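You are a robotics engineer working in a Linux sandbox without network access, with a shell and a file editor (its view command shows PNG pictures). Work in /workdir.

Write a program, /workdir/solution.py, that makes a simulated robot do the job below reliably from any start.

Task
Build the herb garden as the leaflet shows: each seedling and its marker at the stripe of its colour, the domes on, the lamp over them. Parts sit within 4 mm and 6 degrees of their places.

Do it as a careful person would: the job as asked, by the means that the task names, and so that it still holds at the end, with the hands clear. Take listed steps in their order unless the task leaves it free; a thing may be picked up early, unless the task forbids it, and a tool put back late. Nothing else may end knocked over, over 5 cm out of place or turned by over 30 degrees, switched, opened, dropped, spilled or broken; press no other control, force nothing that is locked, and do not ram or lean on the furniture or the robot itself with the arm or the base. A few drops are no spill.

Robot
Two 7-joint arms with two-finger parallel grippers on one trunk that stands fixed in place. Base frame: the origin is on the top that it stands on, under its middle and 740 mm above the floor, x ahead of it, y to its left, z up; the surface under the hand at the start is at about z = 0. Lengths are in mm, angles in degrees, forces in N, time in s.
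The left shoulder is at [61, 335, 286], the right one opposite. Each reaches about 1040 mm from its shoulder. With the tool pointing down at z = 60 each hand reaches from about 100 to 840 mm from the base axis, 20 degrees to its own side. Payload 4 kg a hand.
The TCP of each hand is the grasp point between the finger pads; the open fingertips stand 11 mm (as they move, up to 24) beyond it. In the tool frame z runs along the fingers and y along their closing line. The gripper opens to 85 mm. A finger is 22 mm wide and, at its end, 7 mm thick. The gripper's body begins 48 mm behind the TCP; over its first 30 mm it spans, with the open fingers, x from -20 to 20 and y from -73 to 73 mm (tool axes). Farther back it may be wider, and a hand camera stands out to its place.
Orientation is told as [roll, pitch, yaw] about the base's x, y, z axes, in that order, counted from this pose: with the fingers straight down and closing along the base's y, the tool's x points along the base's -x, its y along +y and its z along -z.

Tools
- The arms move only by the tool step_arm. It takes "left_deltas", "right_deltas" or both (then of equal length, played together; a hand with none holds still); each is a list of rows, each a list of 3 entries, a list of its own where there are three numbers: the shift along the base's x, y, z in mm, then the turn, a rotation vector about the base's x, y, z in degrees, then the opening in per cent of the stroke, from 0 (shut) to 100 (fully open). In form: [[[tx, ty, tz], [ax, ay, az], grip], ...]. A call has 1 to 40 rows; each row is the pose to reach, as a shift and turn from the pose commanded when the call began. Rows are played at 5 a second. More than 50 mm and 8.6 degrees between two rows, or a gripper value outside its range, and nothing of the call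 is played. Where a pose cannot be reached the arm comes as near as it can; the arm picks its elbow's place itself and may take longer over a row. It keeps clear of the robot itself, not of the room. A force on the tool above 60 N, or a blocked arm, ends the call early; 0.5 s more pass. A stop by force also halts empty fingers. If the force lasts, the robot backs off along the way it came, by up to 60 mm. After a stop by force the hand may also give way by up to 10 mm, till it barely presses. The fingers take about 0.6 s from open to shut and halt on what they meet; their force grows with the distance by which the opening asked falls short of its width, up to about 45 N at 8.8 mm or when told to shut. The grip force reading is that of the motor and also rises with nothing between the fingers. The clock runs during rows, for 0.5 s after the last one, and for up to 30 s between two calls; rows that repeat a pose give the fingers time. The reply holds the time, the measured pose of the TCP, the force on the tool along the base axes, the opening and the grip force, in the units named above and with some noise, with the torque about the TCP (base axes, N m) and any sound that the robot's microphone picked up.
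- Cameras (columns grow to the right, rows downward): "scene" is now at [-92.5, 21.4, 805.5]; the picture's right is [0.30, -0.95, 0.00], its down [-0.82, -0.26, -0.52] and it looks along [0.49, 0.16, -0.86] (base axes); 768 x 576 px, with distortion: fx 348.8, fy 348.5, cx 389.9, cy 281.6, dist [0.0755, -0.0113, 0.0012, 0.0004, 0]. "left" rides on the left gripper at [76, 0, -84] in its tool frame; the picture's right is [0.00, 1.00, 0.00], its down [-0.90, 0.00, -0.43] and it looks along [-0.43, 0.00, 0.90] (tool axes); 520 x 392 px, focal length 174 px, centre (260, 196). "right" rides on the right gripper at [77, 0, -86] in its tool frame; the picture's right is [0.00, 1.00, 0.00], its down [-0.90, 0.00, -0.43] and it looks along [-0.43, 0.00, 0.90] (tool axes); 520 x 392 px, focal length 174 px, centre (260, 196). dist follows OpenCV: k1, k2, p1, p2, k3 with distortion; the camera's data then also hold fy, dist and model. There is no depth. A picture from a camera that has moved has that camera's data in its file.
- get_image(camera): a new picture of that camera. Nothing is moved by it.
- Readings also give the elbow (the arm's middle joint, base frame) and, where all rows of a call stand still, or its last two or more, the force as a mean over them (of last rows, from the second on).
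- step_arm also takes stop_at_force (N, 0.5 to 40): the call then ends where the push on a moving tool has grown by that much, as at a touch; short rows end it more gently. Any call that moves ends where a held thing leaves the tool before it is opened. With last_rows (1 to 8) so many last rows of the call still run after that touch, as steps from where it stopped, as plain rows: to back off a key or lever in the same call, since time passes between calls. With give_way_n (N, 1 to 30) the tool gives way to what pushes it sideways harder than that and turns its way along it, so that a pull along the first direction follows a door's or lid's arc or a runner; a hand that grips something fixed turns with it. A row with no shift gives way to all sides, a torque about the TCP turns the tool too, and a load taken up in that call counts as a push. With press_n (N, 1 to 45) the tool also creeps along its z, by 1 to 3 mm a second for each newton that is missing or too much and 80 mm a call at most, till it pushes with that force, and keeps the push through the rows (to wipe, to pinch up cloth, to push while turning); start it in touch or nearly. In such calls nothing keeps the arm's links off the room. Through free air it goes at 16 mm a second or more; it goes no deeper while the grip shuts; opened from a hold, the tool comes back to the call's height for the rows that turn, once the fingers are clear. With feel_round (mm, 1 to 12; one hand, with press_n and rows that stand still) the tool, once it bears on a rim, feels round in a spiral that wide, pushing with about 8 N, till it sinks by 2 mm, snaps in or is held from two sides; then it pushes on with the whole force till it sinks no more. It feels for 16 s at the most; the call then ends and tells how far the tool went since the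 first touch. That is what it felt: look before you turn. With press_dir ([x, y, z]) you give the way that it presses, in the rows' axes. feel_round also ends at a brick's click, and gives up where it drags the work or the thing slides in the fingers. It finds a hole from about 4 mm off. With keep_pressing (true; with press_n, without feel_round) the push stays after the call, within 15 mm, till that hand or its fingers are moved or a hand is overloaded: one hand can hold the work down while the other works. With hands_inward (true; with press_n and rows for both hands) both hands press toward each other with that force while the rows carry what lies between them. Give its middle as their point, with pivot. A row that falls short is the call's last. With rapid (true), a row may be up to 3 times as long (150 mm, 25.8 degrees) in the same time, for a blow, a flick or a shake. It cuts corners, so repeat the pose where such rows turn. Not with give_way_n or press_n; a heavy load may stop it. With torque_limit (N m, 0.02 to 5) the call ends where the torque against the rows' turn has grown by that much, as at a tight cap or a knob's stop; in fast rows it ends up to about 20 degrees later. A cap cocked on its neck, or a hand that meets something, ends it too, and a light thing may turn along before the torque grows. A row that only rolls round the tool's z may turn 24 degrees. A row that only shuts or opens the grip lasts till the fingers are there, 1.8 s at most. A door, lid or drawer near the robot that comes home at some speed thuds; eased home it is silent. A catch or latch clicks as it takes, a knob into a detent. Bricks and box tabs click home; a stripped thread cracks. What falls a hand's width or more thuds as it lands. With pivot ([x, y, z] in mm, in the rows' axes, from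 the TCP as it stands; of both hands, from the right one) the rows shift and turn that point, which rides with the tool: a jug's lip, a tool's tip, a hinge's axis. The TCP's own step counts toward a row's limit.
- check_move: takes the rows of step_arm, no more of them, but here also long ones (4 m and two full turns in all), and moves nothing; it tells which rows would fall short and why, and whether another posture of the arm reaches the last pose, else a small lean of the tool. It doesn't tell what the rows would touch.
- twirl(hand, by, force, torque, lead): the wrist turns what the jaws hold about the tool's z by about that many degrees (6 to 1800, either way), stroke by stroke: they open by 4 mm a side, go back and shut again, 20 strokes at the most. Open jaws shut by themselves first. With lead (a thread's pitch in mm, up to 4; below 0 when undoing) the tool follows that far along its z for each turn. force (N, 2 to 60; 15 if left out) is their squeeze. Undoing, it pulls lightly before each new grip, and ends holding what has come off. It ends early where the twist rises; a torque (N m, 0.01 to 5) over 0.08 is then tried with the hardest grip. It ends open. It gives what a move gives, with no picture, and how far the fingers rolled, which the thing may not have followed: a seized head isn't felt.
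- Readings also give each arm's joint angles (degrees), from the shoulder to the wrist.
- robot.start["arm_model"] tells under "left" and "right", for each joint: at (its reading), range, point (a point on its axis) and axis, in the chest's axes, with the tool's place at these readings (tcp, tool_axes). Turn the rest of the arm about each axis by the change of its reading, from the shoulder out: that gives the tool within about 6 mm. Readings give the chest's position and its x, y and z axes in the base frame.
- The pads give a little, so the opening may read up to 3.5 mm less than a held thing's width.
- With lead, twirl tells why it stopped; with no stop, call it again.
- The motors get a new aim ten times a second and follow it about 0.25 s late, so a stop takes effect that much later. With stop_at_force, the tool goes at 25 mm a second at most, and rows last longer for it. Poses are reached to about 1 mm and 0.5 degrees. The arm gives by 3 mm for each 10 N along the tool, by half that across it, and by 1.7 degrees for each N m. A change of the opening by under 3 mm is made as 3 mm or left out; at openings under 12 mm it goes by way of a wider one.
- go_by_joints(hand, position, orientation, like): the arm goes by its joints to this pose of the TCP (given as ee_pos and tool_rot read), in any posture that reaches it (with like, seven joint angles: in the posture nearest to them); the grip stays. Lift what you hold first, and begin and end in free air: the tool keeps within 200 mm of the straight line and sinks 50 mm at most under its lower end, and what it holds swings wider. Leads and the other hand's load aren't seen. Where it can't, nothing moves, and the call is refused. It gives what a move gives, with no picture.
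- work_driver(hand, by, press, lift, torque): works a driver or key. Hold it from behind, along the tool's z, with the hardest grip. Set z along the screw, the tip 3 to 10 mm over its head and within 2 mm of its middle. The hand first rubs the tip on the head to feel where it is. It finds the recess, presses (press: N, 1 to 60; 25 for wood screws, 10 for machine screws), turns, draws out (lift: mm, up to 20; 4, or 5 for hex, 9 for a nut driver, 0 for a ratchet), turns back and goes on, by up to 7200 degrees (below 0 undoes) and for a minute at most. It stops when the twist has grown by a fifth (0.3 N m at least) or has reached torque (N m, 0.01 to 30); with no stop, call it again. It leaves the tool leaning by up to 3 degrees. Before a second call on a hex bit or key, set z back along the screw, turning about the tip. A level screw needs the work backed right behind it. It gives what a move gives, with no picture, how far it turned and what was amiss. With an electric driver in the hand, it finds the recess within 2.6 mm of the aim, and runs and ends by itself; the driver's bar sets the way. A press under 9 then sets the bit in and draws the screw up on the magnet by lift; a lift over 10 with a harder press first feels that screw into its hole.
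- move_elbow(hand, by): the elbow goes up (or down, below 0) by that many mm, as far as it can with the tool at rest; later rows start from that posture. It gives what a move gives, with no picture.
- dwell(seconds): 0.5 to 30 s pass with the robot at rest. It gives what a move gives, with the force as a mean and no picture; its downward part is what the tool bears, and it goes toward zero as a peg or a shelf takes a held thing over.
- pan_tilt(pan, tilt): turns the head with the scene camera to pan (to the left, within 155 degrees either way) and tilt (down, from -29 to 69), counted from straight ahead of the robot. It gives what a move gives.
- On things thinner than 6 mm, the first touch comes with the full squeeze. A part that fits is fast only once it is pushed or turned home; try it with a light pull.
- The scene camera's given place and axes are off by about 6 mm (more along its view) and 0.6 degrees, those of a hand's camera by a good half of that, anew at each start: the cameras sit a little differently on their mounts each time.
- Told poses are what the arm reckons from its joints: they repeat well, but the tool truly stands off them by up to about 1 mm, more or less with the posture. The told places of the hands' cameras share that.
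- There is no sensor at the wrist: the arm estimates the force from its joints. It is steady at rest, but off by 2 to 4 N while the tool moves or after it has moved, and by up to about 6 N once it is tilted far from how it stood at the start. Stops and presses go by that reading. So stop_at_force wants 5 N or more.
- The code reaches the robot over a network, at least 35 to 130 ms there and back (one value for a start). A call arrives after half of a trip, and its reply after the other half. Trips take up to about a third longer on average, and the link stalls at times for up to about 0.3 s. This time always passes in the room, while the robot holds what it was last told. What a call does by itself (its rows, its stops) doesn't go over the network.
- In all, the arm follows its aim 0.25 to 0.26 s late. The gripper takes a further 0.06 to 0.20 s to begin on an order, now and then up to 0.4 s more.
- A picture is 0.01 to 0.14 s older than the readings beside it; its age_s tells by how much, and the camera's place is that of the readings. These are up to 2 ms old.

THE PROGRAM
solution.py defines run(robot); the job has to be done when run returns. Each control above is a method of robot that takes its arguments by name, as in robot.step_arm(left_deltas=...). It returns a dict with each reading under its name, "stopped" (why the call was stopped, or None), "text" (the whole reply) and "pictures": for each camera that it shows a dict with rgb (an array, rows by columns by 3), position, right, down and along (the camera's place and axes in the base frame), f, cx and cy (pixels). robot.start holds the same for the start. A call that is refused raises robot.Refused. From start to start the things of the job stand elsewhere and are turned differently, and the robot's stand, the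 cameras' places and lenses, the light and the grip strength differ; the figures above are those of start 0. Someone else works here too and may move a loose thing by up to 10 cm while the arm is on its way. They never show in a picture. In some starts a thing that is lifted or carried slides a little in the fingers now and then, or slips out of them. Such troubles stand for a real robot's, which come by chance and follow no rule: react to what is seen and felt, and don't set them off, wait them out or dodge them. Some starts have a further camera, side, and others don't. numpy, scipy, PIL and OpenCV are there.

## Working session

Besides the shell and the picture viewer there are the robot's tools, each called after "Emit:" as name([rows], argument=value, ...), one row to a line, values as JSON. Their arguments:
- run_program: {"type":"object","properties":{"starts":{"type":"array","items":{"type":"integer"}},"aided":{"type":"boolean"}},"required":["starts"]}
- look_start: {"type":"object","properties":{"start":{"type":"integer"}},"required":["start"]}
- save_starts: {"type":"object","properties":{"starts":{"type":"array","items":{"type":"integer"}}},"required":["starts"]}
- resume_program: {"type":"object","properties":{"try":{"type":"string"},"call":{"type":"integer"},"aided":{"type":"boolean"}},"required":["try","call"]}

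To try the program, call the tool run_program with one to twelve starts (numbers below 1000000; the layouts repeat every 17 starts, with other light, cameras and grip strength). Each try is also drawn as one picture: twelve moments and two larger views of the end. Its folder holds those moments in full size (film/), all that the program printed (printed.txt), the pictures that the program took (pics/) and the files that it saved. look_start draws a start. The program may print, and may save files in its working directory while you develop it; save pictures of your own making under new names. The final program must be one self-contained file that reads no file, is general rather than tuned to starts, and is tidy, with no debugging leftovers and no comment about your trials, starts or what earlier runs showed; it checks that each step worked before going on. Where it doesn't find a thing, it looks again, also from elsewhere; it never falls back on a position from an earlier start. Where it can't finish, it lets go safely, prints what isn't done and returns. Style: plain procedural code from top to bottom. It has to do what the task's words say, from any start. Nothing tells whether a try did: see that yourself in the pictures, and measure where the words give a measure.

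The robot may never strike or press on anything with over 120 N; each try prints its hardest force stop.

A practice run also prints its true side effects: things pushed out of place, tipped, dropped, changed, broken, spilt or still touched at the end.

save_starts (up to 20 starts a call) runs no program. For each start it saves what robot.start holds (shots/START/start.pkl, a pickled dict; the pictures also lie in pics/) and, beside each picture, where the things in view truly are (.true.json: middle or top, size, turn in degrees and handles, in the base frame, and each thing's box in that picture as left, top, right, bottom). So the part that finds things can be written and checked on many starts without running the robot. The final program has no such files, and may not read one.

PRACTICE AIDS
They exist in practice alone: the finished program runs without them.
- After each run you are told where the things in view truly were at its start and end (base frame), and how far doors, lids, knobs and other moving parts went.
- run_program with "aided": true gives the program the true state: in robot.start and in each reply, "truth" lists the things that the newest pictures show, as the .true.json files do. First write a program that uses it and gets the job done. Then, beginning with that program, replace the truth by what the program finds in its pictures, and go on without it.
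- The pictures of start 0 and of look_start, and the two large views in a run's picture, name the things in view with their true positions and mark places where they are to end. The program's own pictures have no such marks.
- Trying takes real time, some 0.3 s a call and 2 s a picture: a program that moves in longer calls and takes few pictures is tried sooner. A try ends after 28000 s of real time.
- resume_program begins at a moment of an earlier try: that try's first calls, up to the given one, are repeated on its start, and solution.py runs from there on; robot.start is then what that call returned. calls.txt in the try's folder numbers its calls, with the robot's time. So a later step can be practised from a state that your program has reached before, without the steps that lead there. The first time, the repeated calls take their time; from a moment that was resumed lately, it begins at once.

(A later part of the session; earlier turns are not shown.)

```bash
cd /workdir && cat src/d_motion.py src/e_survey.py
```

```text
# ---------------------------------------------------------------- where the parts are

def relocate(name, T):
    """Give a part a new pose; whatever sits on it goes along."""
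    change = T @ inverse(parts[name]["pose"])
    for other, part in parts.items():
        if part["on"] == name:
            relocate(other, change @ part["pose"])
    parts[name]["pose"] = T


def root(name):
    """The lowest part of the stack that a part belongs to."""
    return root(parts[name]["on"]) if parts[name]["on"] in parts else name


def load(hand):
    return next((name for name, part in parts.items() if part["on"] == hand), None)


def held(hand):
    """The pose of a hand's load in its tool frame."""
    return inverse(state["tool"][hand]) @ parts[load(hand)]["pose"]


# ---------------------------------------------------------------- room round the arms

def partner(hand):
    return HANDS[1 - HANDS.index(hand)]


def room(points, names):
    """How far each point is from the table, the walls, the clutter and those of these parts that rest."""
    distance = np.minimum(points[:, 2], clutter_distance(points))
    for part in (parts[name] for name in names if name not in carried()):
        local, corners = apply(inverse(part["pose"]), points), corners_of(part["model"])
        close = np.flatnonzero(((local > corners.min(0) - 60) & (local < corners.max(0) + 60)).all(1))
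        for piece in solids(part["model"]):
            gaps = (local[close] @ piece["planes"][:, :3].T + piece["planes"][:, 3]).max(1, initial=-99.)
            distance[close] = np.minimum(distance[close], gaps)
    return np.minimum(distance, -off_table(points, walls=True))


def arm_points(hand, T):
    """Points along the upper arm, the forearm and the hand, ending at the camera."""
    joints = [SHOULDER[hand], *posture(hand, T)[1:], T[:3, 3] - 30 * T[:3, 2]]
    links = [np.linspace(a, b, 5)[1:] for a, b in zip(joints, joints[1:])]
    return np.vstack(links + [apply(T, [60., 0., -110.])])


def margins(hand, poses, width, cargo=(), obstacles=parts):
    """For each tool pose, the room to spare at many points of the hand, its cargo and the arm.

    The other arm is taken to be at its resting pose.
    """
    pads, links = finger_spans(width)
    groups = [(skin(pads, 8), 0.), (skin(links, 14), 3.), (skin(HAND_BODY, 20), 9.), (np.reshape(cargo, (-1, 3)), 0.)]
    points = np.vstack([group for group, _ in groups])
    needs = np.concatenate([np.full(len(group), need) for group, need in groups])
    spare = room(np.vstack([apply(T, points) for T in poses]), obstacles).reshape(len(poses), -1) - needs
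    arms, other = np.vstack([arm_points(hand, T)[3:] for T in poses]), partner(hand)
    rival = np.vstack([arm_points(other, state["rest"][other]), SHOULDER[other], SHOULDER[other] - [0., 0., 100.]])
    around = np.minimum(clutter_distance(arms), -off_table(arms, walls=True)).reshape(len(poses), -1)[:, :7] - 65
    apart = np.minimum(norm(arms[:, None] - rival).min(1) - 140, norm(arms[:, :2]) - 85).reshape(len(poses), -1)
    return np.hstack([spare, around, apart])


def choose_rest(hand):
    """Give an arm the free resting pose that lies farthest out on its own side."""
    for azimuth in range(50, -1, -5):
        state["rest"][hand] = from_polar(hand, [SIDE[hand] * azimuth, 290., 340., SIDE[hand] * -60., 0., 0.])
        if margins(hand, [state["rest"][hand]], STROKE).min() > 10:
            return


def cargo_points(name):
    """Points on the edges of a part, in its own frame."""
    return np.vstack([piece["corners"] if piece["edges"] is None else piece["edges"][:, :3]
                      for piece in parts[name]["model"]])


# ---------------------------------------------------------------- moving

RADII = ((0, 999), (300, 400), (480, 999), (0, 240))    # bounds on the wrist's radius round the shoulder


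def take_readings(reply):
    """Note where the tools are. The aim, from which rows count, is drawn toward the measured pose."""
    state["reply"] = reply
    for hand in HANDS:
        T = pose(*reply[hand + "_ee_pos"], *reply[hand + "_tool_rot"][::-1]) @ TOLD_DOWN
        if load(hand):
            relocate(load(hand), T @ held(hand))
        error = difference(state["aim"].get(hand, T), T)
        state["tool"][hand], state["aim"][hand] = T, displaced(T, -0.7 * error * (norm(error) < 2.))


def width_of(hand):
    return state["reply"][hand + "_grip_width"]


def holds(hand):
    return state["reply"][hand + "_gripper_force"] > 1.3 and width_of(hand) > 2.2


def mark_lost(name):
    parts[name].update(on=None, lost=True)


def follow(hand, poses, **options):
    """Lead the tool through these poses; returns why it was stopped, if it was."""
    while poses:
        steps = [difference(state["aim"][hand], T).tolist() for T in poses[:40]]
        rows, done = [[step[:3], step[3:], state["grip"][hand]] for step in steps], len(steps)
        state["aim"][hand] = poses[done - 1]
        take_readings(state["robot"].step_arm(**{hand + "_deltas": rows}, **options))
        stopped = state["reply"]["stopped"]
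        if load(hand) and not holds(hand):
            mark_lost(load(hand))
            raise RuntimeError("it has slipped out of the fingers")
        if stopped and "left the tool" not in stopped:
            return stopped
        if stopped:     # the fingers still hold what they should
            done = 1 + np.argmin([norm(difference(state["tool"][hand], T)) for T in poses[:done]])
        poses = poses[done:]
    return None


def spaced(path, step, turn):
    """Poses along a path from 0 to 1, at most step and turn apart."""
    fine = [path(u) for u in np.linspace(0., 1., 9)]
    gaps = np.array([difference(A, B) for A, B in zip(fine, fine[1:])])
    count = int(8 * max(norm(gaps[:, :3]).max() / step, norm(gaps[:, 3:]).max() / turn)) + 1
    return [path(k / count) for k in range(1, count + 1)]


def line(A, B, step):
    return spaced(lambda u: displaced(A, u * difference(A, B)), step, min(step, 7.))


def slide(hand, goal, step=30., **options):
    return follow(hand, line(state["aim"][hand], goal, step), **options)


def creep(hand, goal, step=5., force=10.):
    """Go straight to a pose slowly, stopping at a touch."""
    return slide(hand, goal, step, stop_at_force=force)


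def set_grip(hand, width):
    state["grip"][hand] = float(np.clip(100 * width / STROKE, 0., 100.))
    follow(hand, [state["aim"][hand]] * 2)


def route(hand, start, goal, width=STROKE, cargo=(), obstacles=parts):
    """The lowest free way between two poses: up, round the shoulder and down; None if there is none."""
    given = margins(hand, [start, goal], width, cargo, obstacles).min(0) - 3
    a, b, best, most = to_polar(hand, start), to_polar(hand, goal), None, 0.
    for height, radii in itertools.product(np.arange(max(a[2], b[2]), 520., 35.), RADII):
        reach = np.sqrt(715 ** 2 - (height + 24) ** 2)
        vias = [np.r_[p[0], min(np.clip(p[1], *radii), reach), height, p[3:]] for p in (a, b)]
        poses = []
        for p, q in zip([a] + vias, vias + [b]):
            if norm(q - p) > 0.5:
                poses += spaced(lambda u: from_polar(hand, p + u * (q - p)), 36. if len(cargo) else 44., 7.5)
                poses.append(poses[-1])
        poses = poses[:-1] or [goal]
        if max(strain(hand, T) for T in poses) < 100 + strain(hand, start):
            spare = margins(hand, poses, width, cargo, obstacles).min(0)
            tightest = spare[spare < given].min(initial=20.)
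            if tightest > most + 2:
                best, most = poses, tightest
            if most >= 18:
                break
    return best


def way_to(hand, goal):
    """The route of a hand as it now stands, with its load."""
    cargo = apply(held(hand), cargo_points(load(hand))) if load(hand) else ()
    return route(hand, state["tool"][hand], goal, max(width_of(hand), state["grip"][hand] * STROKE / 100), cargo)


def go_by_joints(hand, goal):
    orientation = Rotation.from_matrix((goal @ TOLD_DOWN)[:3, :3]).as_euler("xyz", degrees=True)
    take_readings(state["robot"].go_by_joints(hand=hand, position=goal[:3, 3].tolist(), orientation=orientation.tolist(),
                                              like=posture(hand, goal)[0].tolist()))


def raise_elbow(hand):
    """Bring an elbow that has wandered sideways back to the top."""
    T = state["tool"][hand]
    drift = np.array(state["reply"][hand + "_elbow"]) - posture(hand, T)[1]
    if norm(drift) > 100 or drift[1] * SIDE[hand] > 45:
        high = raised(T, max(0., 280. - T[2, 3]))
        if strain(hand, high) < 100 and margins(hand, [high], STROKE).min() > 40:
            slide(hand, high, 44.)
            go_by_joints(hand, high)


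def go(hand, goal):
    if not load(hand):
        raise_elbow(hand)
    poses = way_to(hand, goal)
    if poses is None:
        raise RuntimeError(f"no free way for the {hand} hand")
    stopped = follow(hand, poses)
    if stopped or norm(difference(state["tool"][hand], goal)[:3]) > 10:
        raise RuntimeError(f"the {hand} hand did not arrive: {stopped or 'out of reach'}")


def rests(hand):
    return norm(difference(state["tool"][hand], state["rest"][hand])) < 15


def retire(hand):
    if not rests(hand):
        go(hand, state["rest"][hand])


def travel(hand, goal):
    """Take a hand through free air to a pose, once the other one is at rest."""
    retire(partner(hand))
    go(hand, goal)


def snapshot(hand):
    """Take a picture. Where the tool is told to be from its camera is averaged over all pictures."""
    picture = state["robot"].get_image(camera=hand)["pictures"][hand]
    state["offsets"][hand].append(inverse(told_camera(picture)) @ state["tool"][hand])
    last = state["offsets"][hand][-1]
    state["tool_in_camera"][hand] = displaced(last, np.median([difference(last, T) for T in state["offsets"][hand]], 0))
    view = make_view(hand, picture, width_of(hand))
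    carve(view)
    return view


# ---------------------------------------------------------------- looking round

def look_at(point, distance, hands=HANDS, earlier=()):
    """Take a picture of a point from a free place, and from another side than the earlier views."""
    options = []
    for hand, heading, lean in itertools.product(hands, range(0, 360, 20), (-15., 0., 15.)):
        T = pose(yaw=heading, pitch=lean) @ CAMERA_AHEAD
        T[:3, 3] = point - apply(T @ inverse(state["tool_in_camera"][hand]), [0., -0.1 * distance, distance])
        away = difference(state["tool"][hand], T)
        likeness = sum(max(0., 100. - norm(difference(view["tool"], T)[3:])) for view in earlier)
        options.append((strain(hand, T) + 0.01 * norm(away[:3]) + 0.02 * norm(away[3:]) + 0.1 * (likeness + abs(lean)),
                        hand, T))
    for _, hand, T in sorted(options, key=lambda option: option[0]):
        if strain(hand, T) < 60 and margins(hand, [T], STROKE).min() > 25 and route(hand, state["tool"][hand], T):
            state["grip"][hand] = 100.
            travel(hand, T)
            return snapshot(hand)
    return None


def hiding_places(near):
    """Points of the table to look at: unexplained low things first, then a grid, the nearest first."""
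    clutter_distance(np.zeros((1, 3)))
    heights = (state["clutter"] < 0).sum(2)
    labels, count = ndimage.label(heights > 0)
    lumps = [GRID_CORNER[:2] + CELL * np.argwhere(labels == i).mean(0) for i in range(1, count + 1)
             if heights[labels == i].max() * CELL < 150]
    grid = np.array(list(itertools.product(np.arange(80., 800., 220.), np.arange(-880., 900., 220.))))
    spots = sorted(grid[off_table(grid) < 0], key=lambda spot: norm(spot - near[:2]))
    return [np.r_[spot, 30.] for spot in lumps + spots]


def missing():
    return [name for kind in WANTED for name in names_of(kind) if name not in parts]


def survey_from_above():
    """Bring both arms into their upright posture and picture the table from above."""
    for hand in sorted(HANDS, key=lambda hand: SIDE[hand] * state["tool"][hand][1, 3]):
        state["rest"][hand] = from_polar(hand, [0., 330., 330., -SIDE[hand] * 100., 0., 0.])
        go_by_joints(hand, state["rest"][hand])
    views = [snapshot(hand) for hand in HANDS]
    for hand in HANDS:
        travel(hand, from_polar(hand, [-SIDE[hand] * 40., 400., 340., 0., 0., 0.]))
        views.append(snapshot(hand))
        for y in (60., 280., 500., 720.):
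            row = (pose(x, SIDE[hand] * y, 355.) @ CAMERA_AHEAD for x in np.arange(640., 380., -20.))
            lookout = next((T for T in row if strain(hand, T) < 6 and margins(hand, [T], STROKE).min() > 25), None)
            if lookout is not None and way_to(hand, lookout):
                travel(hand, lookout)
                views.append(snapshot(hand))
        state["rest"][hand] = from_polar(hand, [0., 330., 340., 0., 0., 0.])
        retire(hand)
        views.append(snapshot(hand))
    return views


def read_colours(views, name, patches):
    """The herb whose colour each of three patches on a part has; by hue, purple < red < yellow."""
    for attempt in range(5):
        hues = [[], [], []]
        for view, (i, patch) in itertools.product(views, enumerate(patches)):
            area = paint(view, [patch], parts[name]["pose"], np.zeros(view["clear"].shape, np.uint8)) > 0
            hue, strength, _ = cv2.cvtColor(view["image"], cv2.COLOR_RGB2HSV)[area & view["clear"]].T
            hues[i] += list(wrap(hue[strength > 0.25]))
        if min(map(len, hues)) > 30:
            middles = [np.median(hue) for hue in hues]
            if np.diff(np.sort(middles)).min() > 12:
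                return [("thyme", "basil", "chives")[rank] for rank in np.argsort(np.argsort(middles))]
        view = look_at(apply(parts[name]["pose"], patches[1]["middle"]), 260., earlier=views[len(views) - attempt:])
        views += [view] if view else []
    raise RuntimeError(f"the colours on the {name} cannot be read")


def survey():
    """Find every part, calibrate the cameras and read the colours; returns the herbs in the deck's order."""
    views = survey_from_above()
    take_stock(views)
    adjust(views, 2.)
    for view in views:
        carve(view)
    for hand in HANDS:
        choose_rest(hand)
    for spot in hiding_places(np.array([300., 0.])):
        view = missing() and look_at(spot, 330.)
        if view:
            views.append(view)
            take_stock(views)
    if missing():
        raise RuntimeError("not found: " + ", ".join(missing()))
    for hand in HANDS:
        close = []
        for distance in (250., 230., 250.):
            view = look_at(apply(parts["tank"]["pose"], [0., 0., 40.]), distance, [hand], close)
            close += [view] if view else []
        views += close
    calibrate(views)
    state["calibrated"] = True
    stripes = [box((x - 17, x + 17), (STRIPE_Y - 5, STRIPE_Y + 5), (5, 6)) for x in STATIONS]
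    herbs = read_colours(views, "deck", stripes)
    markers = read_colours(views, "full rack", MODELS["full rack"][2:])
    rack = parts.pop("full rack")["pose"]
    parts["rack"] = dict(model=MODELS["rack"], pose=rack, on=None)
    contents = [(herb + " marker", pose(x, 0., 8.)) for herb, x in zip(markers, RACK_SLOTS)]
    for name, place in contents + [("post", pose(RACK_POST, 0., 6.))]:
        parts[name] = dict(model=MODELS[name], pose=rack @ place, on="rack")
    return herbs
```

```bash
cd /workdir && sed -n 1,290p src/f_job.py
```

```text
# ---------------------------------------------------------------- keeping track of the parts

# How far a pose may be off: on the table, in a stack, in its seat and in the fingers.
NEARBY, ASTRAY = (3., 3., 0.7, 0.15, 0.15, 1.5), (6., 6., 0.7, 0.15, 0.15, 4.)
SNUG, LEANING = (0.8, 0.8, 0.4, 0.1, 0.1, 0.4), (0.8, 0.8, 0.4, 0.7, 0.7, 1.)
IN_PLACE, ASKEW = (2., 2., 2., 2., 2., 2.), (5., 5., 6., 7., 7., 4.)
FIRM, SHIFTED, TURNED = (1., 0.6, 1., 0.4, 1., 0.4), (5., 0.6, 5., 0.4, 1.5, 0.4), (6., 0.6, 6., 0.4, 10., 0.4)
# The tilts at which a part that has fallen can come to rest.
TIPPED = {"float": (90., 98.8), "pot": (76.2, 180.), "seedling": (82.4, 90.), "marker": (96.,), "dome": (90., 180.),
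          "post": (90.,)}


def kind_of(name):
    return name.rstrip(" 123").split()[-1]


def stances(name):
    """The poses in which a part can rest at the origin, the upright one first."""
    tipped = [pose(pitch=angle) @ pose(yaw=90. * (kind_of(name) == "marker")) for angle in TIPPED.get(kind_of(name), ())]
    return [np.eye(4)] + [raised(T, -apply(T, corners_of(parts[name]["model"]))[:, 2].min()) for T in tipped]


def stance_at(name, T):
    return min(stances(name), key=lambda stance: abs(tilt(stance) - tilt(T)))


def recognise(view, name, spread):
    """Fit a part from where it is thought to be; the merit says how well edges and colour agree."""
    model, others = parts[name]["model"], all_but(name)
    found = fit(view, model, parts[name]["pose"], spread, others)
    # Colour says less of a part that sits in another, and nothing of a clear or a thin one.
    leniency = 0.1 if parts[name]["on"] is None else 1. if kind_of(name) in ("dome", "float") else 0.4
    share = colour_share(view, model, found["pose"], others)
    found["merit"] = min(found["support"], share + leniency) * (found["count"] > 15)
    return found


def move_stack(name, T):
    """Give a part a new pose, and with it the stack that it belongs to."""
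    base = root(name)
    relocate(base, T @ inverse(parts[name]["pose"]) @ parts[base]["pose"])


def settle(name):
    """Lay the estimate of a loose part flat again, in the stance in which it rests."""
    stance = stance_at(name, parts[name]["pose"])
    flat = parts[name]["pose"] @ inverse(stance)
    relocate(name, pose(*flat[:2, 3], 0., bearing(flat[:, 0])) @ stance)


def anchor(name):
    """The part by which the stack of a part is best recognised."""
    return "deck" if root(name) == root("deck") else root(name)


def strangers(name):
    return [other for other in parts if root(other) != root(name)]


def seek(view, name):
    """Fits of a part wherever a search of the view suggests it; a lost part may lie anywhere and anyhow."""
    before, lost, fits = parts[name]["pose"], parts[name].get("lost"), []
    ignore, around = silhouettes(view, strangers(name)), None if lost else (before[:3, 3], 250.)
    for stance in stances(name) if lost else [before]:
        turns = 1 if name.rstrip(" 123") in ROUND and abs(stance[2, 2]) > 0.99 else 20
        for _, T in search(view, parts[name]["model"], [stance], turns, ignore, 3, around):
            move_stack(name, T)
            move_stack(name, recognise(view, name, ASTRAY)["pose"])
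            fits.append(recognise(view, name, NEARBY))
    move_stack(name, before)
    return fits


def in_plain_view(view, name):
    return share_in_sight(view, parts[name]["model"], parts[name]["pose"], strangers(name)) > 0.42


def spot(view, name):
    """Update a resting part and its stack from a view, also where it has been moved; whether the view shows it.

    A view of a few edges only may refine the pose, but is not trusted with a leap.
    """
    settle(root(name))
    base = anchor(name)
    best, lost = recognise(view, base, SNUG), parts[base].get("lost")
    if lost or (best["merit"] < 0.9 and in_plain_view(view, base)):
        fits = [recognise(view, base, NEARBY)]
        if lost or max(best["merit"], fits[0]["merit"]) < 0.6:
            fits += seek(view, base)
        better = [found for found in fits if found["merit"] > max(best["merit"] + 0.05, 0.55)]
        best = max(better, key=lambda found: found["merit"], default=best)
    if best["merit"] < 0.5:
        return False
    move_stack(base, best["pose"])
    parts[base]["lost"] = False
    if name != base:
        found = recognise(view, name, SNUG if name == "tank" else LEANING)
        if found["merit"] > 0.5:
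            relocate(name, found["pose"])
    return True


def review(view, around):
    """Update the loose parts near a point that the view shows well."""
    for name, part in parts.items():
        near = norm(part["pose"][:2, 3] - around[:2]) < 280
        if near and name == anchor(name) and name not in ["robot"] + carried():
            if share_in_sight(view, part["model"], part["pose"], strangers(name)) > 0.7:
                spot(view, name)


def find(name):
    """Look for a part, first where it was and then all over the table."""
    settle(root(name))
    views, last = [], parts[name]["pose"][:3, 3] + [0., 0., 25.]
    for point in [last, last] + hiding_places(last):
        view = look_at(point, 300., earlier=views[-1:])
        if view:
            views.append(view)
            if spot(view, name):
                return
    raise RuntimeError(f"the {name} is nowhere to be seen")


def measure_load(view):
    """Update the pose of the part in the fingers, where it may have slid; whether the view shows it."""
    hand, name = view["hand"], load(view["hand"])
    part, grip = parts[name], view["tool"] @ pose(z=fingertip(width_of(hand)) - 8)
    narrowing = (width_of(hand) + 0.7) / part["width"] if kind_of(name) in SQUEEZE else 1.
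    squeeze = inverse(part["hold"]) @ np.diag([1., narrowing, 1., 1.]) @ part["hold"]
    start, best = view["tool"] @ part["hold"] @ squeeze, None
    for spread in (FIRM, SHIFTED, TURNED):
        found = fit(view, part["model"], start, spread, all_but(name), grip)
        found["hold"] = inverse(view["tool"]) @ found["pose"] @ inverse(squeeze)
        if best is None or (best["support"] < 0.75 and found["support"] > best["support"] + 0.15):
            part["hold"], best = part["hold"] if best is None else found["hold"], found
    relocate(name, state["tool"][hand] @ best["hold"])
    return best["support"] > 0.35


# ---------------------------------------------------------------- choosing a grasp

# Where the fingertips meet a standing part, its width there and the sides on which the camera may stand.
ALL_ROUND = range(0, 360, 15)
GRIPS = {
    "float": [((0, 0, 60), 7., ALL_ROUND)],
    "deck": [((x, -34, 8), 6., (90, 270)) for x in (40, -40)],
    "pot": [((0, 0, 42.5), 47., ALL_ROUND)],
    "seedling": [((0, 0, 49), 38., ALL_ROUND)],
    "marker": [((0, 0, 29), 4., (0, 180))],
    "dome": [((0, 0, 22), 56.6, ALL_ROUND)],
    "post": [((0, 0, 142), 14., (0, 90, 180, 270))],
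    "lamp": [((0, LAMP_ARM, 4), 24.8, (90,))] + [((x, 0, 4), 32., (0, 180)) for x in (32, -32)]
    + [((0, LAMP_ARM, 4), 24.8, (270,))],
}
# Where along its axis a part that has tipped over is taken, and its width there.
TIPPED_GRIPS = {"float": (50., 7.), "pot": (39.5, 56.), "seedling": (46., 38.), "marker": (38., 32.4),
                "dome": (22., 56.6), "post": (130., 14.)}
# In how many directions a part fits its place, and how far it goes into it.
WAYS = {"float": 24, "deck": 1, "pot": 24, "seedling": 24, "marker": 2, "dome": 24, "post": 4, "lamp": 1}
DEPTH = {"float": 17., "deck": 30., "pot": 38., "seedling": 48., "marker": 22., "dome": 44., "post": 37., "lamp": 20.}
RACK_SEATS = {"marker": [pose(x, 0., 8.) for x in RACK_SLOTS], "post": [pose(RACK_POST, 0., 6.)]}
LEANS = (0., 15., -15., 30., -30., 37., -37., 45., -45.)
BEST_LEAN = {"marker": 20., "deck": -8.}    # let the camera see under the flange and past the deck
SQUEEZE = {"dome": 3.5, "pot": 7.}          # thin cups would turn oval in the full grip
PICK_GAP, RELEASE_GAP = 16., 10.
DIP = (-1.9, 4.5)                           # the deck's pitch and roll as its first corner enters the tank
DETOUR = 12.                                # the cost of setting a part down on its way


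def grips(name, stance):
    """The grips for a part in this stance, in the frame of the table under it."""
    if tilt(stance) < 10:
        return GRIPS[kind_of(name)]
    along, width = TIPPED_GRIPS[kind_of(name)]
    x, y, z = apply(stance, [0., 0., along])
    return [((x, y, max(z - 10, 1.)), width, ALL_ROUND if tilt(stance) > 170 else (0, 180))]


def grasp_pose(grip, width, heading, lean):
    """The tool's pose for a grip; a leaning pad meets the part near its lower corner."""
    shift = 6 * np.clip(lean / 25, -1, 1)
    rise = (11 - abs(shift)) * abs(np.sin(np.radians(lean)))
    return pose(grip[0], grip[1], grip[2] + rise, heading, lean) @ CAMERA_AHEAD @ pose(-shift, 0., -fingertip(width))


def awkwardness(hand, T, width, obstacles=parts):
    """A cost for coming straight down to a pose; over 100 where it cannot be done."""
    azimuth, radius = to_polar(hand, T)[:2]
    cost = max(strain(hand, T), strain(hand, raised(T, 90.)))
    cost += 0.02 * max(0., radius - 480) + 0.1 * max(0., abs(azimuth) - 55)
    if cost < 100:
        spare = margins(hand, [raised(T, height) for height in (0., 7., 35., 90., 150.)], width, (), obstacles).min(1)
        cost += 100 * (spare.min() < 0.3) + 5 * max(0., 7. - spare[1:].min())
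    return cost


def seatings(hand, name, seat, in_hand, width):
    """The cost, the part's turn and the tool's heading for each way to set a part down."""
    options = []
    for turn in np.linspace(0., 360., WAYS[kind_of(name)], endpoint=False):
        T = seat @ pose(yaw=turn) @ inverse(in_hand)
        cost = awkwardness(hand, T, width + RELEASE_GAP, all_but(name))
        cost += strain(hand, seat @ pose(0., 0., 0., 0., *DIP) @ inverse(in_hand)) if name == "deck" else 0.
        options.append((cost, turn, to_polar(hand, T)[3]))
    return options


def choose_grasp(name, start, seat, least=100.):
    """The cost, hand, grasp and width that serve best at a part's start, on its way and at its seat, or None."""
    best, stance = None, stance_at(name, start)
    for lean, hand, (rank, (grip, width, headings)) in itertools.product(LEANS, HANDS, enumerate(grips(name, stance))):
        ends, now, options = None, to_polar(hand, state["tool"][hand])[3], []
        off = abs(lean - BEST_LEAN.get(kind_of(name), 0.))
        for heading in headings:
            grasp = inverse(stance) @ grasp_pose(grip, width, heading, lean)
            facing = to_polar(hand, start @ grasp)[3]
            cost = 0.15 * off + 0.004 * off ** 2 + rank + rests(hand) + 0.01 * abs(facing - now)
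            cost += 3 * sum(norm(difference(tried, start @ grasp)) < 25 for tried in state["tried"])
            cost += awkwardness(hand, start @ grasp, width + PICK_GAP) if cost < least else 0.
            if cost < least:
                if ends is None or headings is not ALL_ROUND:
                    ends, first = seatings(hand, name, seat, inverse(grasp), width), grasp
                end, turn = min((end + 0.015 * abs(there - facing), turn) for end, turn, there in ends)
                options.append((cost + end, grasp, seat @ pose(yaw=turn) @ first))
        for cost, grasp, end in sorted(options, key=lambda option: option[0])[:3]:
            lifted, cargo = raised(start @ grasp, 70.), apply(inverse(grasp), cargo_points(name))
            if cost < least and route(hand, state["rest"][hand], lifted, width + PICK_GAP):
                if route(hand, lifted, raised(end, 70.), width, cargo, all_but(name)):
                    least, best = cost, (cost, hand, grasp, width)
    return best


def stopovers(name, near, stance):
    """Hosts and seats at which a part can be set down for a while; places on the table belong to the robot."""
    others = all_but(name)
    if kind_of(name) in RACK_SEATS:
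        return [("rack", seat) for seat in RACK_SEATS[kind_of(name)]
                if all(norm((parts["rack"]["pose"] @ seat - parts[other]["pose"])[:3, 3]) > 5 for other in others)]
    footprint = apply(stance, cargo_points(name)) * [1, 1, 0] + [0., 0., 25.]
    spots = sorted(itertools.product(np.arange(140., 560., 60.), np.arange(-660., 700., 60.)),
                   key=lambda spot: norm(spot - near[:2]))
    yaws = [0.] if WAYS[kind_of(name)] > 4 and tilt(stance) < 10 else np.arange(0., 360., 45.)
    places = (pose(x, y, 0., yaw) for x, y in spots for yaw in yaws)
    free = (("robot", place @ stance) for place in places if room(apply(place, footprint), others).min() > 24)
    return itertools.islice(free, 60)


def plan_move(name, host, seat):
    """The hand, grasp, width, host and seat of a part's next move: to its place, or to a stopover.

    A part that stands on its head is first laid on its side.
    """
    start, goal = parts[name]["pose"], parts[host]["pose"] @ seat
    best, target, inverted = choose_grasp(name, start, goal), (host, seat), tilt(start) > 170
    least = best[0] - DETOUR if best else 200.
    for stop, place in stopovers(name, (2 * start[:3, 3] + goal[:3, 3]) / 3, stances(name)[int(inverted)]):
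        if least < 12 + 15 * (tilt(start) > 45):
            break
        there = parts[stop]["pose"] @ place
        second = [0.] if inverted else choose_grasp(name, there, goal, min(least - 3, 100.))
        first = second and choose_grasp(name, start, there, min(least - second[0], 100.))
        if first:
            least, best, target = first[0] + second[0], first, (stop, place)
    if best is None:
        raise RuntimeError("no hand can take it to its place")
    return best[1:] + target


# ---------------------------------------------------------------- picking up and setting in

def skyline(point):
    """The height that clears the garden near a point, and all loose parts anywhere."""
    near = norm(point[:2] - parts["tank"]["pose"][:2, 3]) < 300
    return max([85.] + [top(name) for name in parts if near and root(name) == "tank" and name != "post"])


def withdraw(hand, height):
    """Go straight up, gently at first."""
    here = state["aim"][hand]
    follow(hand, line(here, raised(here, 12.), 5.) + line(raised(here, 12.), raised(here, height), 18.))


def look_again(hand, name):
    """Update a part from the camera of the hand that is about to take it."""
    view = snapshot(hand)
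    if not spot(view, name):
        parts[anchor(name)]["lost"] = True
```

```bash
cd /workdir && sed -n 291,600p src/f_job.py
```

```text
        raise RuntimeError("it is no longer where it was")
    return view


def pick_up(name, hand, grasp, width):
    """Look at a part from above, take it with this grasp and lift it."""
    planned = parts[name]["pose"] @ grasp
    state["tried"].append(planned)
    state["grip"][hand] = min(100., 100 * (width + PICK_GAP) / STROKE)
    travel(hand, raised(planned, max(45., skyline(planned[:3, 3]) + 40 - planned[2, 3])))
    review(look_again(hand, name), planned[:3, 3])
    goal = parts[name]["pose"] @ grasp
    if norm(difference(planned, goal)) > 12 or margins(hand, [goal], width + PICK_GAP).min() < -1:
        raise RuntimeError("it, or something beside it, is not where it was first seen")
    slide(hand, raised(goal, state["tool"][hand][2, 3] - goal[2, 3]))
    if creep(hand, raised(goal, 4.)):
        raise RuntimeError("the fingers met something on the way down")
    look_again(hand, name)
    if norm(difference(goal, parts[name]["pose"] @ grasp)[:3]) > 6:
        raise RuntimeError("it is not between the fingers")
    slide(hand, parts[name]["pose"] @ grasp, 3.)
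    set_grip(hand, width - SQUEEZE.get(kind_of(name), STROKE))
    if not holds(hand):
        follow(hand, [state["aim"][hand]] * 2)
    if not holds(hand) or not -6 < width_of(hand) - width < 2.5:
        set_grip(hand, width + PICK_GAP)
        raise RuntimeError("the fingers did not get hold of it")
    off = difference(np.eye(4), inverse(state["tool"][hand]) @ parts[name]["pose"] @ grasp)
    hold = twist(off * [1, 0, 1, 0, 1, 0]) @ inverse(grasp)
    parts[name].update(on=hand, pose=state["tool"][hand] @ hold, hold=hold, width=width)
    withdraw(hand, 60.)


def take_aim(view, host):
    """Measure in one picture the load and the part that is to take it; whether that part is seen."""
    if not measure_load(view) and host != "robot":
        raise RuntimeError("it does not sit in the fingers as it should")
    return host == "robot" or spot(view, host)


def look_past(view, host):
    """Take aim from a little aside, where the load hides least of its host; whether the host is seen."""
    hand, here, wanted = view["hand"], state["aim"][view["hand"]], [parts[host], parts[anchor(host)]]
    shifts = 110 * spokes(8) + [0., 0., 15.]
    shown = [sum(share_in_sight(view, part["model"], displaced(part["pose"], -shift), carried()) for part in wanted)
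             for shift in shifts]
    for aside in (displaced(here, shift) for shift in shifts[np.argsort(shown)[::-1]]):
        cargo = apply(held(hand), cargo_points(load(hand)))
        if strain(hand, aside) < strain(hand, here) + 20 and margins(hand, [aside], width_of(hand), cargo).min() > 15:
            if way_to(hand, aside):
                go(hand, aside)
                seen = take_aim(snapshot(hand), host)
                go(hand, here)
                return seen
    return False


def over_seat(hand, host, seat, height):
    """The tool's pose at which its load is this high above a seat."""
    return raised(parts[host]["pose"] @ seat, height) @ inverse(held(hand))


def handiest(hand, host, seat):
    """The seat turned in the way that suits the hand and its present hold best."""
    name, heading = load(hand), to_polar(hand, state["tool"][hand])[3]
    options = seatings(hand, name, parts[host]["pose"] @ seat, held(hand), parts[name]["width"])
    cost, turn, _ = min(options, key=lambda option: option[0] + 0.015 * abs(option[2] - heading))
    if cost >= 100:
        raise RuntimeError("its place cannot be reached with this hold")
    return seat @ pose(yaw=turn)


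def carry_over(hand, host, seat, depth):
    """Bring the load over a seat until a picture agrees; returns the seat as it is to be taken."""
    for trip in range(6):
        turned, place = handiest(hand, host, seat), (parts[host]["pose"] @ seat)[:3, 3]
        goal = over_seat(hand, host, turned, max(depth + 25, skyline(place) + 18 - place[2]))
        if trip and norm(difference(state["tool"][hand], goal)) < 12:
            slide(hand, raised(goal, -10.))
            return turned
        travel(hand, goal)
        view = snapshot(hand)
        seen = take_aim(view, host)
        if host != "robot" and not (seen and in_plain_view(view, anchor(host))):
            if not look_past(view, host) and not seen:
                break
    parts[anchor(host)]["lost"] = True
    raise RuntimeError(f"the {host} is not where it was")


def corner_first(hand, host, seat):
    """Dip one corner of the deck into the tank, draw it against the walls and level the deck.

    Returns the seat as it then lies, or None if the deck met something.
    """
    corner = pose(-135., -57.5)
    for shift, z, pitch, roll in ((0., 18., 0., 0.), (2.5, 14., 0., 0.), (2.5, 4., *DIP), (-1.3, 4., *DIP),
                                  (-1.3, 4., DIP[0], 0.), (-1.1, 4., 0., 0.)):
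        tipped = seat @ corner @ pose(shift, shift, z, 0., pitch, roll) @ inverse(corner)
        here, goal = state["aim"][hand], over_seat(hand, host, tipped, 0.)
        if follow(hand, spaced(lambda u: displaced(here, u * difference(here, goal)), 2.5, 1.), stop_at_force=8.):
            return None
    return seat @ pose(-0.8, -0.8)


def press_down(hand, host, seat):
    """Lower the load to a touch; whether there was one.

    A dome slides in the fingers before its touch is felt, and the deck may pivot in them unfelt.
    """
    if kind_of(load(hand)) == "dome":
        creep(hand, over_seat(hand, host, seat, -3.), 2.5, 7.)
        return True
    touched = creep(hand, over_seat(hand, host, seat, -8.), 2.5, 7.)
    if load(hand) == "deck":
        measure_load(snapshot(hand))
    return bool(touched)


def lower_home(hand, host, seat, depth, attempt):
    """Lower the load into its seat, farther aside with each attempt; if it does not go home, lift it again."""
    name = load(hand)
    take_aim(snapshot(hand), host)
    reach, angle = 0.6 * np.sqrt(max(attempt - 1, 0)), 2.4 * attempt
    tried = seat @ pose(reach * np.cos(angle), reach * np.sin(angle))
    slide(hand, over_seat(hand, host, tried, depth + 3), 3.)
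    if name == "deck" and host == "tank":
        tried = corner_first(hand, host, tried)
    touched = tried is not None and press_down(hand, host, tried)
    off = difference(parts[host]["pose"] @ seat, parts[name]["pose"])
    height = off[2]
    if touched and (host == "robot" or (height < 4 and norm(off[3:5]) < 2.2)):
        return True
    if 1.5 < abs(height - depth) < 8 and kind_of(name) in RACK_SEATS and host != "rack":
        # The touch tells how far along the camera's line of sight the tip really is.
        sight = parts[name]["pose"][:3, 3] - (state["tool"][hand] @ inverse(state["tool_in_camera"][hand]))[:3, 3]
        relocate(name, displaced(parts[name]["pose"], sight * (depth - height) / sight[2]))
        parts[name]["hold"], height = held(hand), depth
    slide(hand, raised(state["aim"][hand], max(depth - height, 0.) + 7), 4.)
    return False


def set_in(hand, host, seat):
    """Carry the load over its seat, lower it home, let go and rise."""
    name = load(hand)
    depth = DEPTH[kind_of(name)] if host != "robot" else 0.
    for attempt in range(12):
        if attempt % 4 == 0:
            turned = carry_over(hand, host, seat, depth)
            if creep(hand, over_seat(hand, host, turned, depth + 7)):
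                raise RuntimeError("it met something above its place")
        if lower_home(hand, host, turned, depth, attempt):
            parts[name].update(on=host if host != "robot" else None, pose=parts[host]["pose"] @ seat)
            set_grip(hand, parts[name]["width"] + RELEASE_GAP)
            withdraw(hand, 55.)
            return
    raise RuntimeError("it does not go into its place")


def sits(view, name, host, seat):
    """Whether a part is in its seat, by this view or by further ones; if not, it is noted as askew or lost."""
    # The deck on the tank's rim leans but little; the lamp hangs on a post that has play in its socket.
    aside, above, turn = {"deck": (3.5, 3., 2.), "lamp": (9., 8., 7.)}.get(name, (3.5, 4., 5.))
    views, askew = [view], None
    while view:
        spot(view, host)
        expected = parts[host]["pose"] @ seat
        relocate(name, expected)
        for spread in (IN_PLACE, ASKEW):
            found = recognise(view, name, spread)
            off = difference(expected, found["pose"])
            if found["merit"] > 0.55 and norm(off[:2]) < aside and abs(off[2]) < above and norm(off[3:]) < turn:
                return True
            if found["merit"] > (askew["merit"] if askew else 0.55):
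                askew = found
        view = len(views) < 3 and look_at(apply(expected, parts[name]["model"][0]["middle"]), 240., earlier=views)
        views.append(view)
    if askew:
        relocate(name, askew["pose"])
    else:
        mark_lost(name)
    return False


def put_down(hand):
    """Set the load down at a stopover; failing that, lower it where it is until it rests, and let go."""
    name = load(hand)
    for host, seat in stopovers(name, state["tool"][hand][:3, 3], stance_at(name, parts[name]["pose"])):
        if min(seatings(hand, name, parts[host]["pose"] @ seat, held(hand), parts[name]["width"]))[0] < 100:
            if succeeds(name, set_in, hand, host, seat):
                return
            break
    if load(hand):
        lowest = apply(parts[name]["pose"], cargo_points(name))[:, 2].min()
        creep(hand, raised(state["aim"][hand], -lowest - 3), force=6.)
        mark_lost(name)
        set_grip(hand, width_of(hand) + RELEASE_GAP)
        withdraw(hand, 70.)


def free_hand(hand):
    """After a trouble: rise clear and get rid of the load."""
    if not rests(hand) and state["tool"][hand][2, 3] < 260:
        withdraw(hand, 60.)
    if load(hand):
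        put_down(hand)


def succeeds(name, action, *arguments):
    """Carry out an action on a part, and say so if it fails."""
    try:
        action(*arguments)
        return True
    except (RuntimeError, state["robot"].Refused) as trouble:
        print(f"{name}: {trouble}")
        return False


# ---------------------------------------------------------------- the job

FLOAT_Z, DECK_Z, POT_Z, SEEDLING_Z, MARKER_Z, DOME_Z, POST_Z, LAMP_Z = 8., 52., -32., -28., -16., 9., 20., 170.


def leaflet(herbs):
    """The leaflet's steps: each part, the part that takes it and its pose there."""
    stations = list(enumerate(zip(STATIONS, herbs), 1))
    return ([("float", "tank", pose(*RING, FLOAT_Z)), ("deck", "tank", pose(z=DECK_Z))]
            + [(f"pot {i}", "deck", pose(x, HOLE_Y, POT_Z)) for i, (x, _) in stations]
            + [(herb + " seedling", "deck", pose(x, HOLE_Y, SEEDLING_Z)) for _, (x, herb) in stations]
            + [(herb + " marker", "deck", pose(x, SLOT_Y, MARKER_Z)) for _, (x, herb) in stations]
            + [(f"dome {i}", "deck", pose(x, HOLE_Y, DOME_Z)) for i, (x, _) in stations]
            + [("post", "tank", pose(0., SOCKET_Y, POST_Z)), ("lamp", "post", pose(0., -LAMP_ARM, LAMP_Z))])


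def fetch(name, host, seat):
    """Take a part to its seat, by way of stopovers if need be, and make sure that it sits."""
    for lost in [other for other in parts if parts[other].get("lost")]:
        find(lost)
    for _ in range(4):
        hand, grasp, width, stop, place = plan_move(name, host, seat)
        pick_up(name, hand, grasp, width)
        set_in(hand, stop, place)
        if stop == host:
            if not sits(snapshot(hand), name, host, seat):
                raise RuntimeError("it does not sit right")
            return
    raise RuntimeError("it gets no nearer to its place")


def install(name, host, seat):
    """Do one step of the leaflet, starting it anew after a trouble; whether it is done."""
    state["tried"] = []
    for _ in range(6):
        if succeeds(name, fetch, name, host, seat):
            return True
        for hand in HANDS:
            succeeds(name, free_hand, hand)
    return False


def inspect(steps):
    """Look at the finished garden; the steps whose part is in sight but no longer in its seat."""
    view, amiss = look_at(apply(parts["deck"]["pose"], [0., 0., 40.]), 330.), []
    for name, host, seat in steps if view else []:
        outermost, part = kind_of(name) in ("marker", "dome", "lamp"), parts[name]
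        if outermost and share_in_sight(view, part["model"], part["pose"], all_but(name)) > 0.5:
            amiss += [] if sits(view, name, host, seat) else [(name, host, seat)]
    return amiss


def build():
    steps = leaflet(survey())
    for number, step in enumerate(steps):
        if not install(*step):
            raise RuntimeError("not done: " + ", ".join(name for name, _, _ in steps[number:]))
    amiss = [step[0] for step in inspect(steps) if not install(*step)]
    if amiss:
        raise RuntimeError("not in place: " + ", ".join(amiss))


def begin(robot):
    state.update(robot=robot, tool={}, aim={}, rest={}, grip={hand: 100. for hand in HANDS}, calibrated=False,
                 mount={hand: np.eye(4) for hand in HANDS}, offsets={hand: [] for hand in HANDS}, tool_in_camera={},
                 free=np.zeros(len(GRID), bool), bare=np.zeros(len(GRID), bool))
    parts.clear()
    parts["robot"] = dict(model=MODELS["robot"], pose=np.eye(4), on=None)
    take_readings(robot.start)


def run(robot):
    begin(robot)
    if succeeds("The herb garden is not finished", build):
        print("The herb garden is built.")
    if "table" in state:
        for hand in HANDS:
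            succeeds(f"The {hand} hand is not at rest", retire, hand)
```

```bash
cd /workdir && ls runs | tail -30 | tr '\n' ' '; echo; cat tmp/stats.py; python3 tmp/stats.py runs/022_* 2>&1 | cut -c1-220 | tail -40
```

```text
019_start41 019_start42 019_start43 019_start44 019_start45 020_start35 021_start46 021_start47 021_start48 021_start49 021_start50 021_start51 021_start52 021_start53 021_start54 021_start55 021_start56 021_start57 022_start47 022_start50 022_start51 022_start53 022_start58 022_start59 022_start60 022_start61 022_start62 022_start63 022_start65 022_start66 
import sys,re,glob,os,collections,numpy as np
M=collections.defaultdict(list); S=collections.defaultdict(list); H=collections.defaultdict(list); W=collections.defaultdict(list); Dp=collections.defaultdict(list); N=collections.defaultdict(list)
kind=lambda n:n.rstrip(' 123').split()[-1]
nums=lambda s:[float(x) for x in re.findall(r'-?\d+\.?\d*',s)]
for run in sys.argv[1:]:
    f=run+'/log.txt' if os.path.exists(run+'/log.txt') else run+'/printed.txt'; cur=None; w=None
    for l in open(f):
        if m:=re.match(r'== (.*) call',l): cur=kind(m[1]); N[cur].append(0)
        if m:=re.match(r'    rec (.*) sp(\S+) m(\S+) s(\S+) n(\S+)',l): M[kind(m[1]),m[2]].append(float(m[3]))
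        if m:=re.search(r' w(\d+\.\d)',l): w=float(m[1])
        if m:=re.match(r'    held (.*?) \[(.*?)\] d\[(.*?)\]',l): H[kind(m[1])].append([nums(m[2])[0]]+nums(m[3])); W[kind(m[1])].append(w)
        if m:=re.match(r'    rec (.*) sp2.0 m(\S+) s\S+ n\S+ d(.*)',l): S[kind(m[1])+('*' if cur=='inspect' else '')].append([float(m[2])]+nums(m[3]))
        if m:=re.match(r'   depth (\d+) \[(.*)\]',l): Dp[cur].append(nums(m[2])); N[cur][-1]+=1
q=lambda a,p=(0,5,50):np.percentile(a,p).round(2).tolist()
for k in sorted(M):
    if k[1] in('3.0','0.8'): print('merit',k,len(M[k]),q(M[k],(0,2,5,20,50)))
for k in H: a=np.array(H[k]); print('held',k,len(a),'sup',q(a[:,0]),'w',q(W[k],(0,50,100)),'maxd',abs(a[:,1:]).max(0).tolist())
for k in Dp: a=np.array(Dp[k]); b=a[a[:,2]<5]; print('depth',k,dict(collections.Counter(N[k])),'z',q(b[:,2],(0,50,100)),'xy sd',a[:,:2].std(0).round(2).tolist())
for k in S: a=np.array(S[k]); print('seated',k,len(a),'sup',q(a[:,0]),'xy',np.linalg.norm(a[:,1:3],axis=1).max().round(1),'z',q(a[:,3],(0,50,100)),'tilt',np.linalg.norm(a[:,4:6],axis=1).max().round(1),'yaw',abs(a[:,6]).max())
merit ('lamp', '0.8') 32 [0.7, 0.74, 0.77, 0.82, 0.88]
merit ('lamp', '3.0') 22 [0.71, 0.73, 0.76, 0.81, 0.86]
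merit ('marker', '0.8') 71 [0.0, 0.36, 0.68, 0.79, 0.86]
merit ('marker', '3.0') 15 [0.0, 0.07, 0.17, 0.35, 0.57]
merit ('post', '0.8') 58 [0.0, 0.05, 0.38, 0.61, 0.78]
merit ('pot', '0.8') 128 [0.01, 0.67, 0.73, 0.8, 0.85]
merit ('pot', '3.0') 110 [0.01, 0.64, 0.72, 0.79, 0.84]
merit ('rack', '0.8') 128 [0.74, 0.81, 0.85, 0.91, 0.96]
merit ('rack', '3.0') 21 [0.76, 0.77, 0.79, 0.82, 0.88]
merit ('seedling', '0.8') 159 [0.87, 0.88, 0.9, 0.94, 0.97]
merit ('seedling', '3.0') 18 [0.36, 0.37, 0.38, 0.42, 0.88]
merit ('tank', '0.8') 110 [0.0, 0.57, 0.63, 0.73, 0.82]
merit ('tank', '3.0') 46 [0.17, 0.17, 0.44, 0.73, 0.8]
held float 26 sup [0.65, 0.73, 0.91] w [6.7, 6.8, 6.9] maxd [0.9, 0.7, 1.2, 0.4, 1.0, 0.3]
held deck 53 sup [0.8, 0.85, 0.92] w [5.9, 6.0, 6.1] maxd [1.6, 0.8, 0.6, 0.5, 1.0, 0.4]
held pot 72 sup [0.74, 0.77, 0.85] w [43.9, 44.5, 45.3] maxd [1.3, 0.8, 0.8, 0.4, 1.2, 0.2]
held seedling 73 sup [0.78, 0.83, 0.9] w [36.4, 37.2, 37.7] maxd [0.8, 0.9, 0.7, 0.3, 0.6, 0.1]
held marker 73 sup [0.64, 0.71, 0.9] w [3.8, 4.0, 4.1] maxd [4.3, 0.8, 1.4, 0.3, 0.7, 0.1]
held dome 71 sup [0.74, 0.82, 0.94] w [51.6, 54.7, 55.8] maxd [0.9, 0.8, 0.8, 0.2, 0.6, 0.0]
held post 16 sup [0.65, 0.71, 0.85] w [13.9, 14.0, 14.1] maxd [1.4, 0.7, 1.0, 0.3, 0.4, 0.0]
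held lamp 26 sup [0.64, 0.7, 0.94] w [24.8, 32.0, 32.0] maxd [0.7, 1.5, 1.5, 0.3, 2.9, 0.3]
depth float {1: 11, 3: 1} z [-0.9, 0.15, 1.3] xy sd [0.43, 0.45]
depth deck {1: 10, 2: 2} z [-0.2, 0.2, 1.2] xy sd [0.39, 0.26]
depth pot {1: 36} z [-1.2, -0.3, 0.3] xy sd [0.35, 0.34]
depth seedling {1: 36} z [-0.8, -0.05, 0.5] xy sd [0.29, 0.37]
depth marker {1: 22, 2: 6, 0: 2, 3: 2} z [-1.8, -0.3, 2.5] xy sd [0.31, 0.45]
depth dome {1: 24, 0: 1, 14: 1} z [-2.9, -1.4, -0.5] xy sd [0.27, 0.35]
depth post {1: 8} z [-1.1, -0.25, 0.0] xy sd [0.52, 0.26]
depth lamp {4: 1, 1: 7} z [-2.3, -1.45, -0.4] xy sd [0.66, 0.35]
seated float 13 sup [0.53, 0.57, 0.77] xy 1.4 z [-2.0, -0.5, 0.3] tilt 2.0 yaw 0.0
seated deck 12 sup [0.88, 0.89, 0.94] xy 1.6 z [-0.1, 0.2, 0.7] tilt 0.2 yaw 0.3
seated pot 36 sup [0.83, 0.85, 0.92] xy 1.4 z [-2.1, -0.8, -0.3] tilt 0.4 yaw 0.0
seated seedling 36 sup [0.91, 0.92, 0.98] xy 0.7 z [-1.0, 0.2, 1.2] tilt 0.6 yaw 0.0
seated marker 29 sup [0.64, 0.78, 0.92] xy 1.3 z [-0.6, 0.1, 1.7] tilt 1.8 yaw 0.8
seated dome 25 sup [0.74, 0.74, 0.84] xy 2.1 z [-2.9, -1.9, -0.2] tilt 2.6 yaw 0.0
seated post 8 sup [0.72, 0.75, 0.9] xy 1.0 z [-3.1, -1.3, 0.6] tilt 0.5 yaw 0.8
seated lamp 8 sup [0.71, 0.76, 0.9] xy 3.8 z [-4.0, -3.3, -0.5] tilt 4.1 yaw 1.1
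seated dome* 3 sup [0.87, 0.88, 0.93] xy 1.3 z [-0.7, -0.4, -0.4] tilt 1.7 yaw 0.0
seated lamp* 8 sup [0.72, 0.73, 0.89] xy 2.3 z [-3.4, -2.9, -0.3] tilt 3.2 yaw 1.1
seated marker* 22 sup [0.45, 0.57, 0.8] xy 2.8 z [-0.9, -0.2, 0.3] tilt 2.6 yaw 1.3
```

```bash
cd /workdir && for r in runs/022_*; do echo "$r: $(awk '/^== /{p=$2" "$3} /depth 0/{c[p]++} END{for(k in c) if(c[k]>1) printf "%s:%d ", k, c[k]}' $r/log.txt)"; done; for r in runs/022_*; do echo "-- $r"; grep -E "^[a-zA-Z]" $r/log.txt | cut -c1-120 | uniq -c | head -12; done
```

```text
runs/022_start47: thyme marker:2 lamp call:4 
runs/022_start50: 
runs/022_start51: deck call:2 
runs/022_start53: basil marker:2 
runs/022_start58: 
runs/022_start59: basil marker:2 chives marker:2 
runs/022_start60: 
runs/022_start61: basil marker:3 chives marker:2 
runs/022_start62: basil marker:3 deck call:2 float call:3 
runs/022_start63: basil marker:2 
runs/022_start65: dome 2:14 
runs/022_start66: 
-- runs/022_start47
      1 The herb garden is built.
-- runs/022_start50
      1 pot 3: it, or something beside it, is not where it was first seen
      1 thyme marker: it has slipped out of the fingers
      5 thyme marker: no hand can take it to its place
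      1 The herb garden is not finished: not done: thyme marker, chives marker, dome 1, dome 2, dome 3, post, lamp
-- runs/022_start51
      1 dome 1: it has slipped out of the fingers
      1 The herb garden is built.
-- runs/022_start53
      1 The herb garden is built.
-- runs/022_start58
      1 deck: it has slipped out of the fingers
      1 thyme seedling: it has slipped out of the fingers
      1 The herb garden is built.
-- runs/022_start59
      1 pot 1: it is not between the fingers
      1 dome 1: it is no longer where it was
      1 The herb garden is built.
-- runs/022_start60
      1 The herb garden is built.
-- runs/022_start61
      1 The herb garden is built.
-- runs/022_start62
      1 deck: it is not between the fingers
      2 basil marker: its place cannot be reached with this hold
      1 basil marker: it has slipped out of the fingers
      3 basil marker: no hand can take it to its place
      1 The herb garden is not finished: not done: basil marker, thyme marker, chives marker, dome 1, dome 2, dome 3, post, lamp
-- runs/022_start63
      1 dome 2: it is no longer where it was
      5 dome 2: no hand can take it to its place
      1 The herb garden is not finished: not done: dome 2, dome 3, post, lamp
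-- runs/022_start65
      1 dome 2: it does not go into its place
      1 The herb garden is built.
-- runs/022_start66
      1 thyme marker: it has slipped out of the fingers
      5 thyme marker: no hand can take it to its place
      1 The herb garden is not finished: not done: thyme marker, chives marker, dome 1, dome 2, dome 3, post, lamp
```

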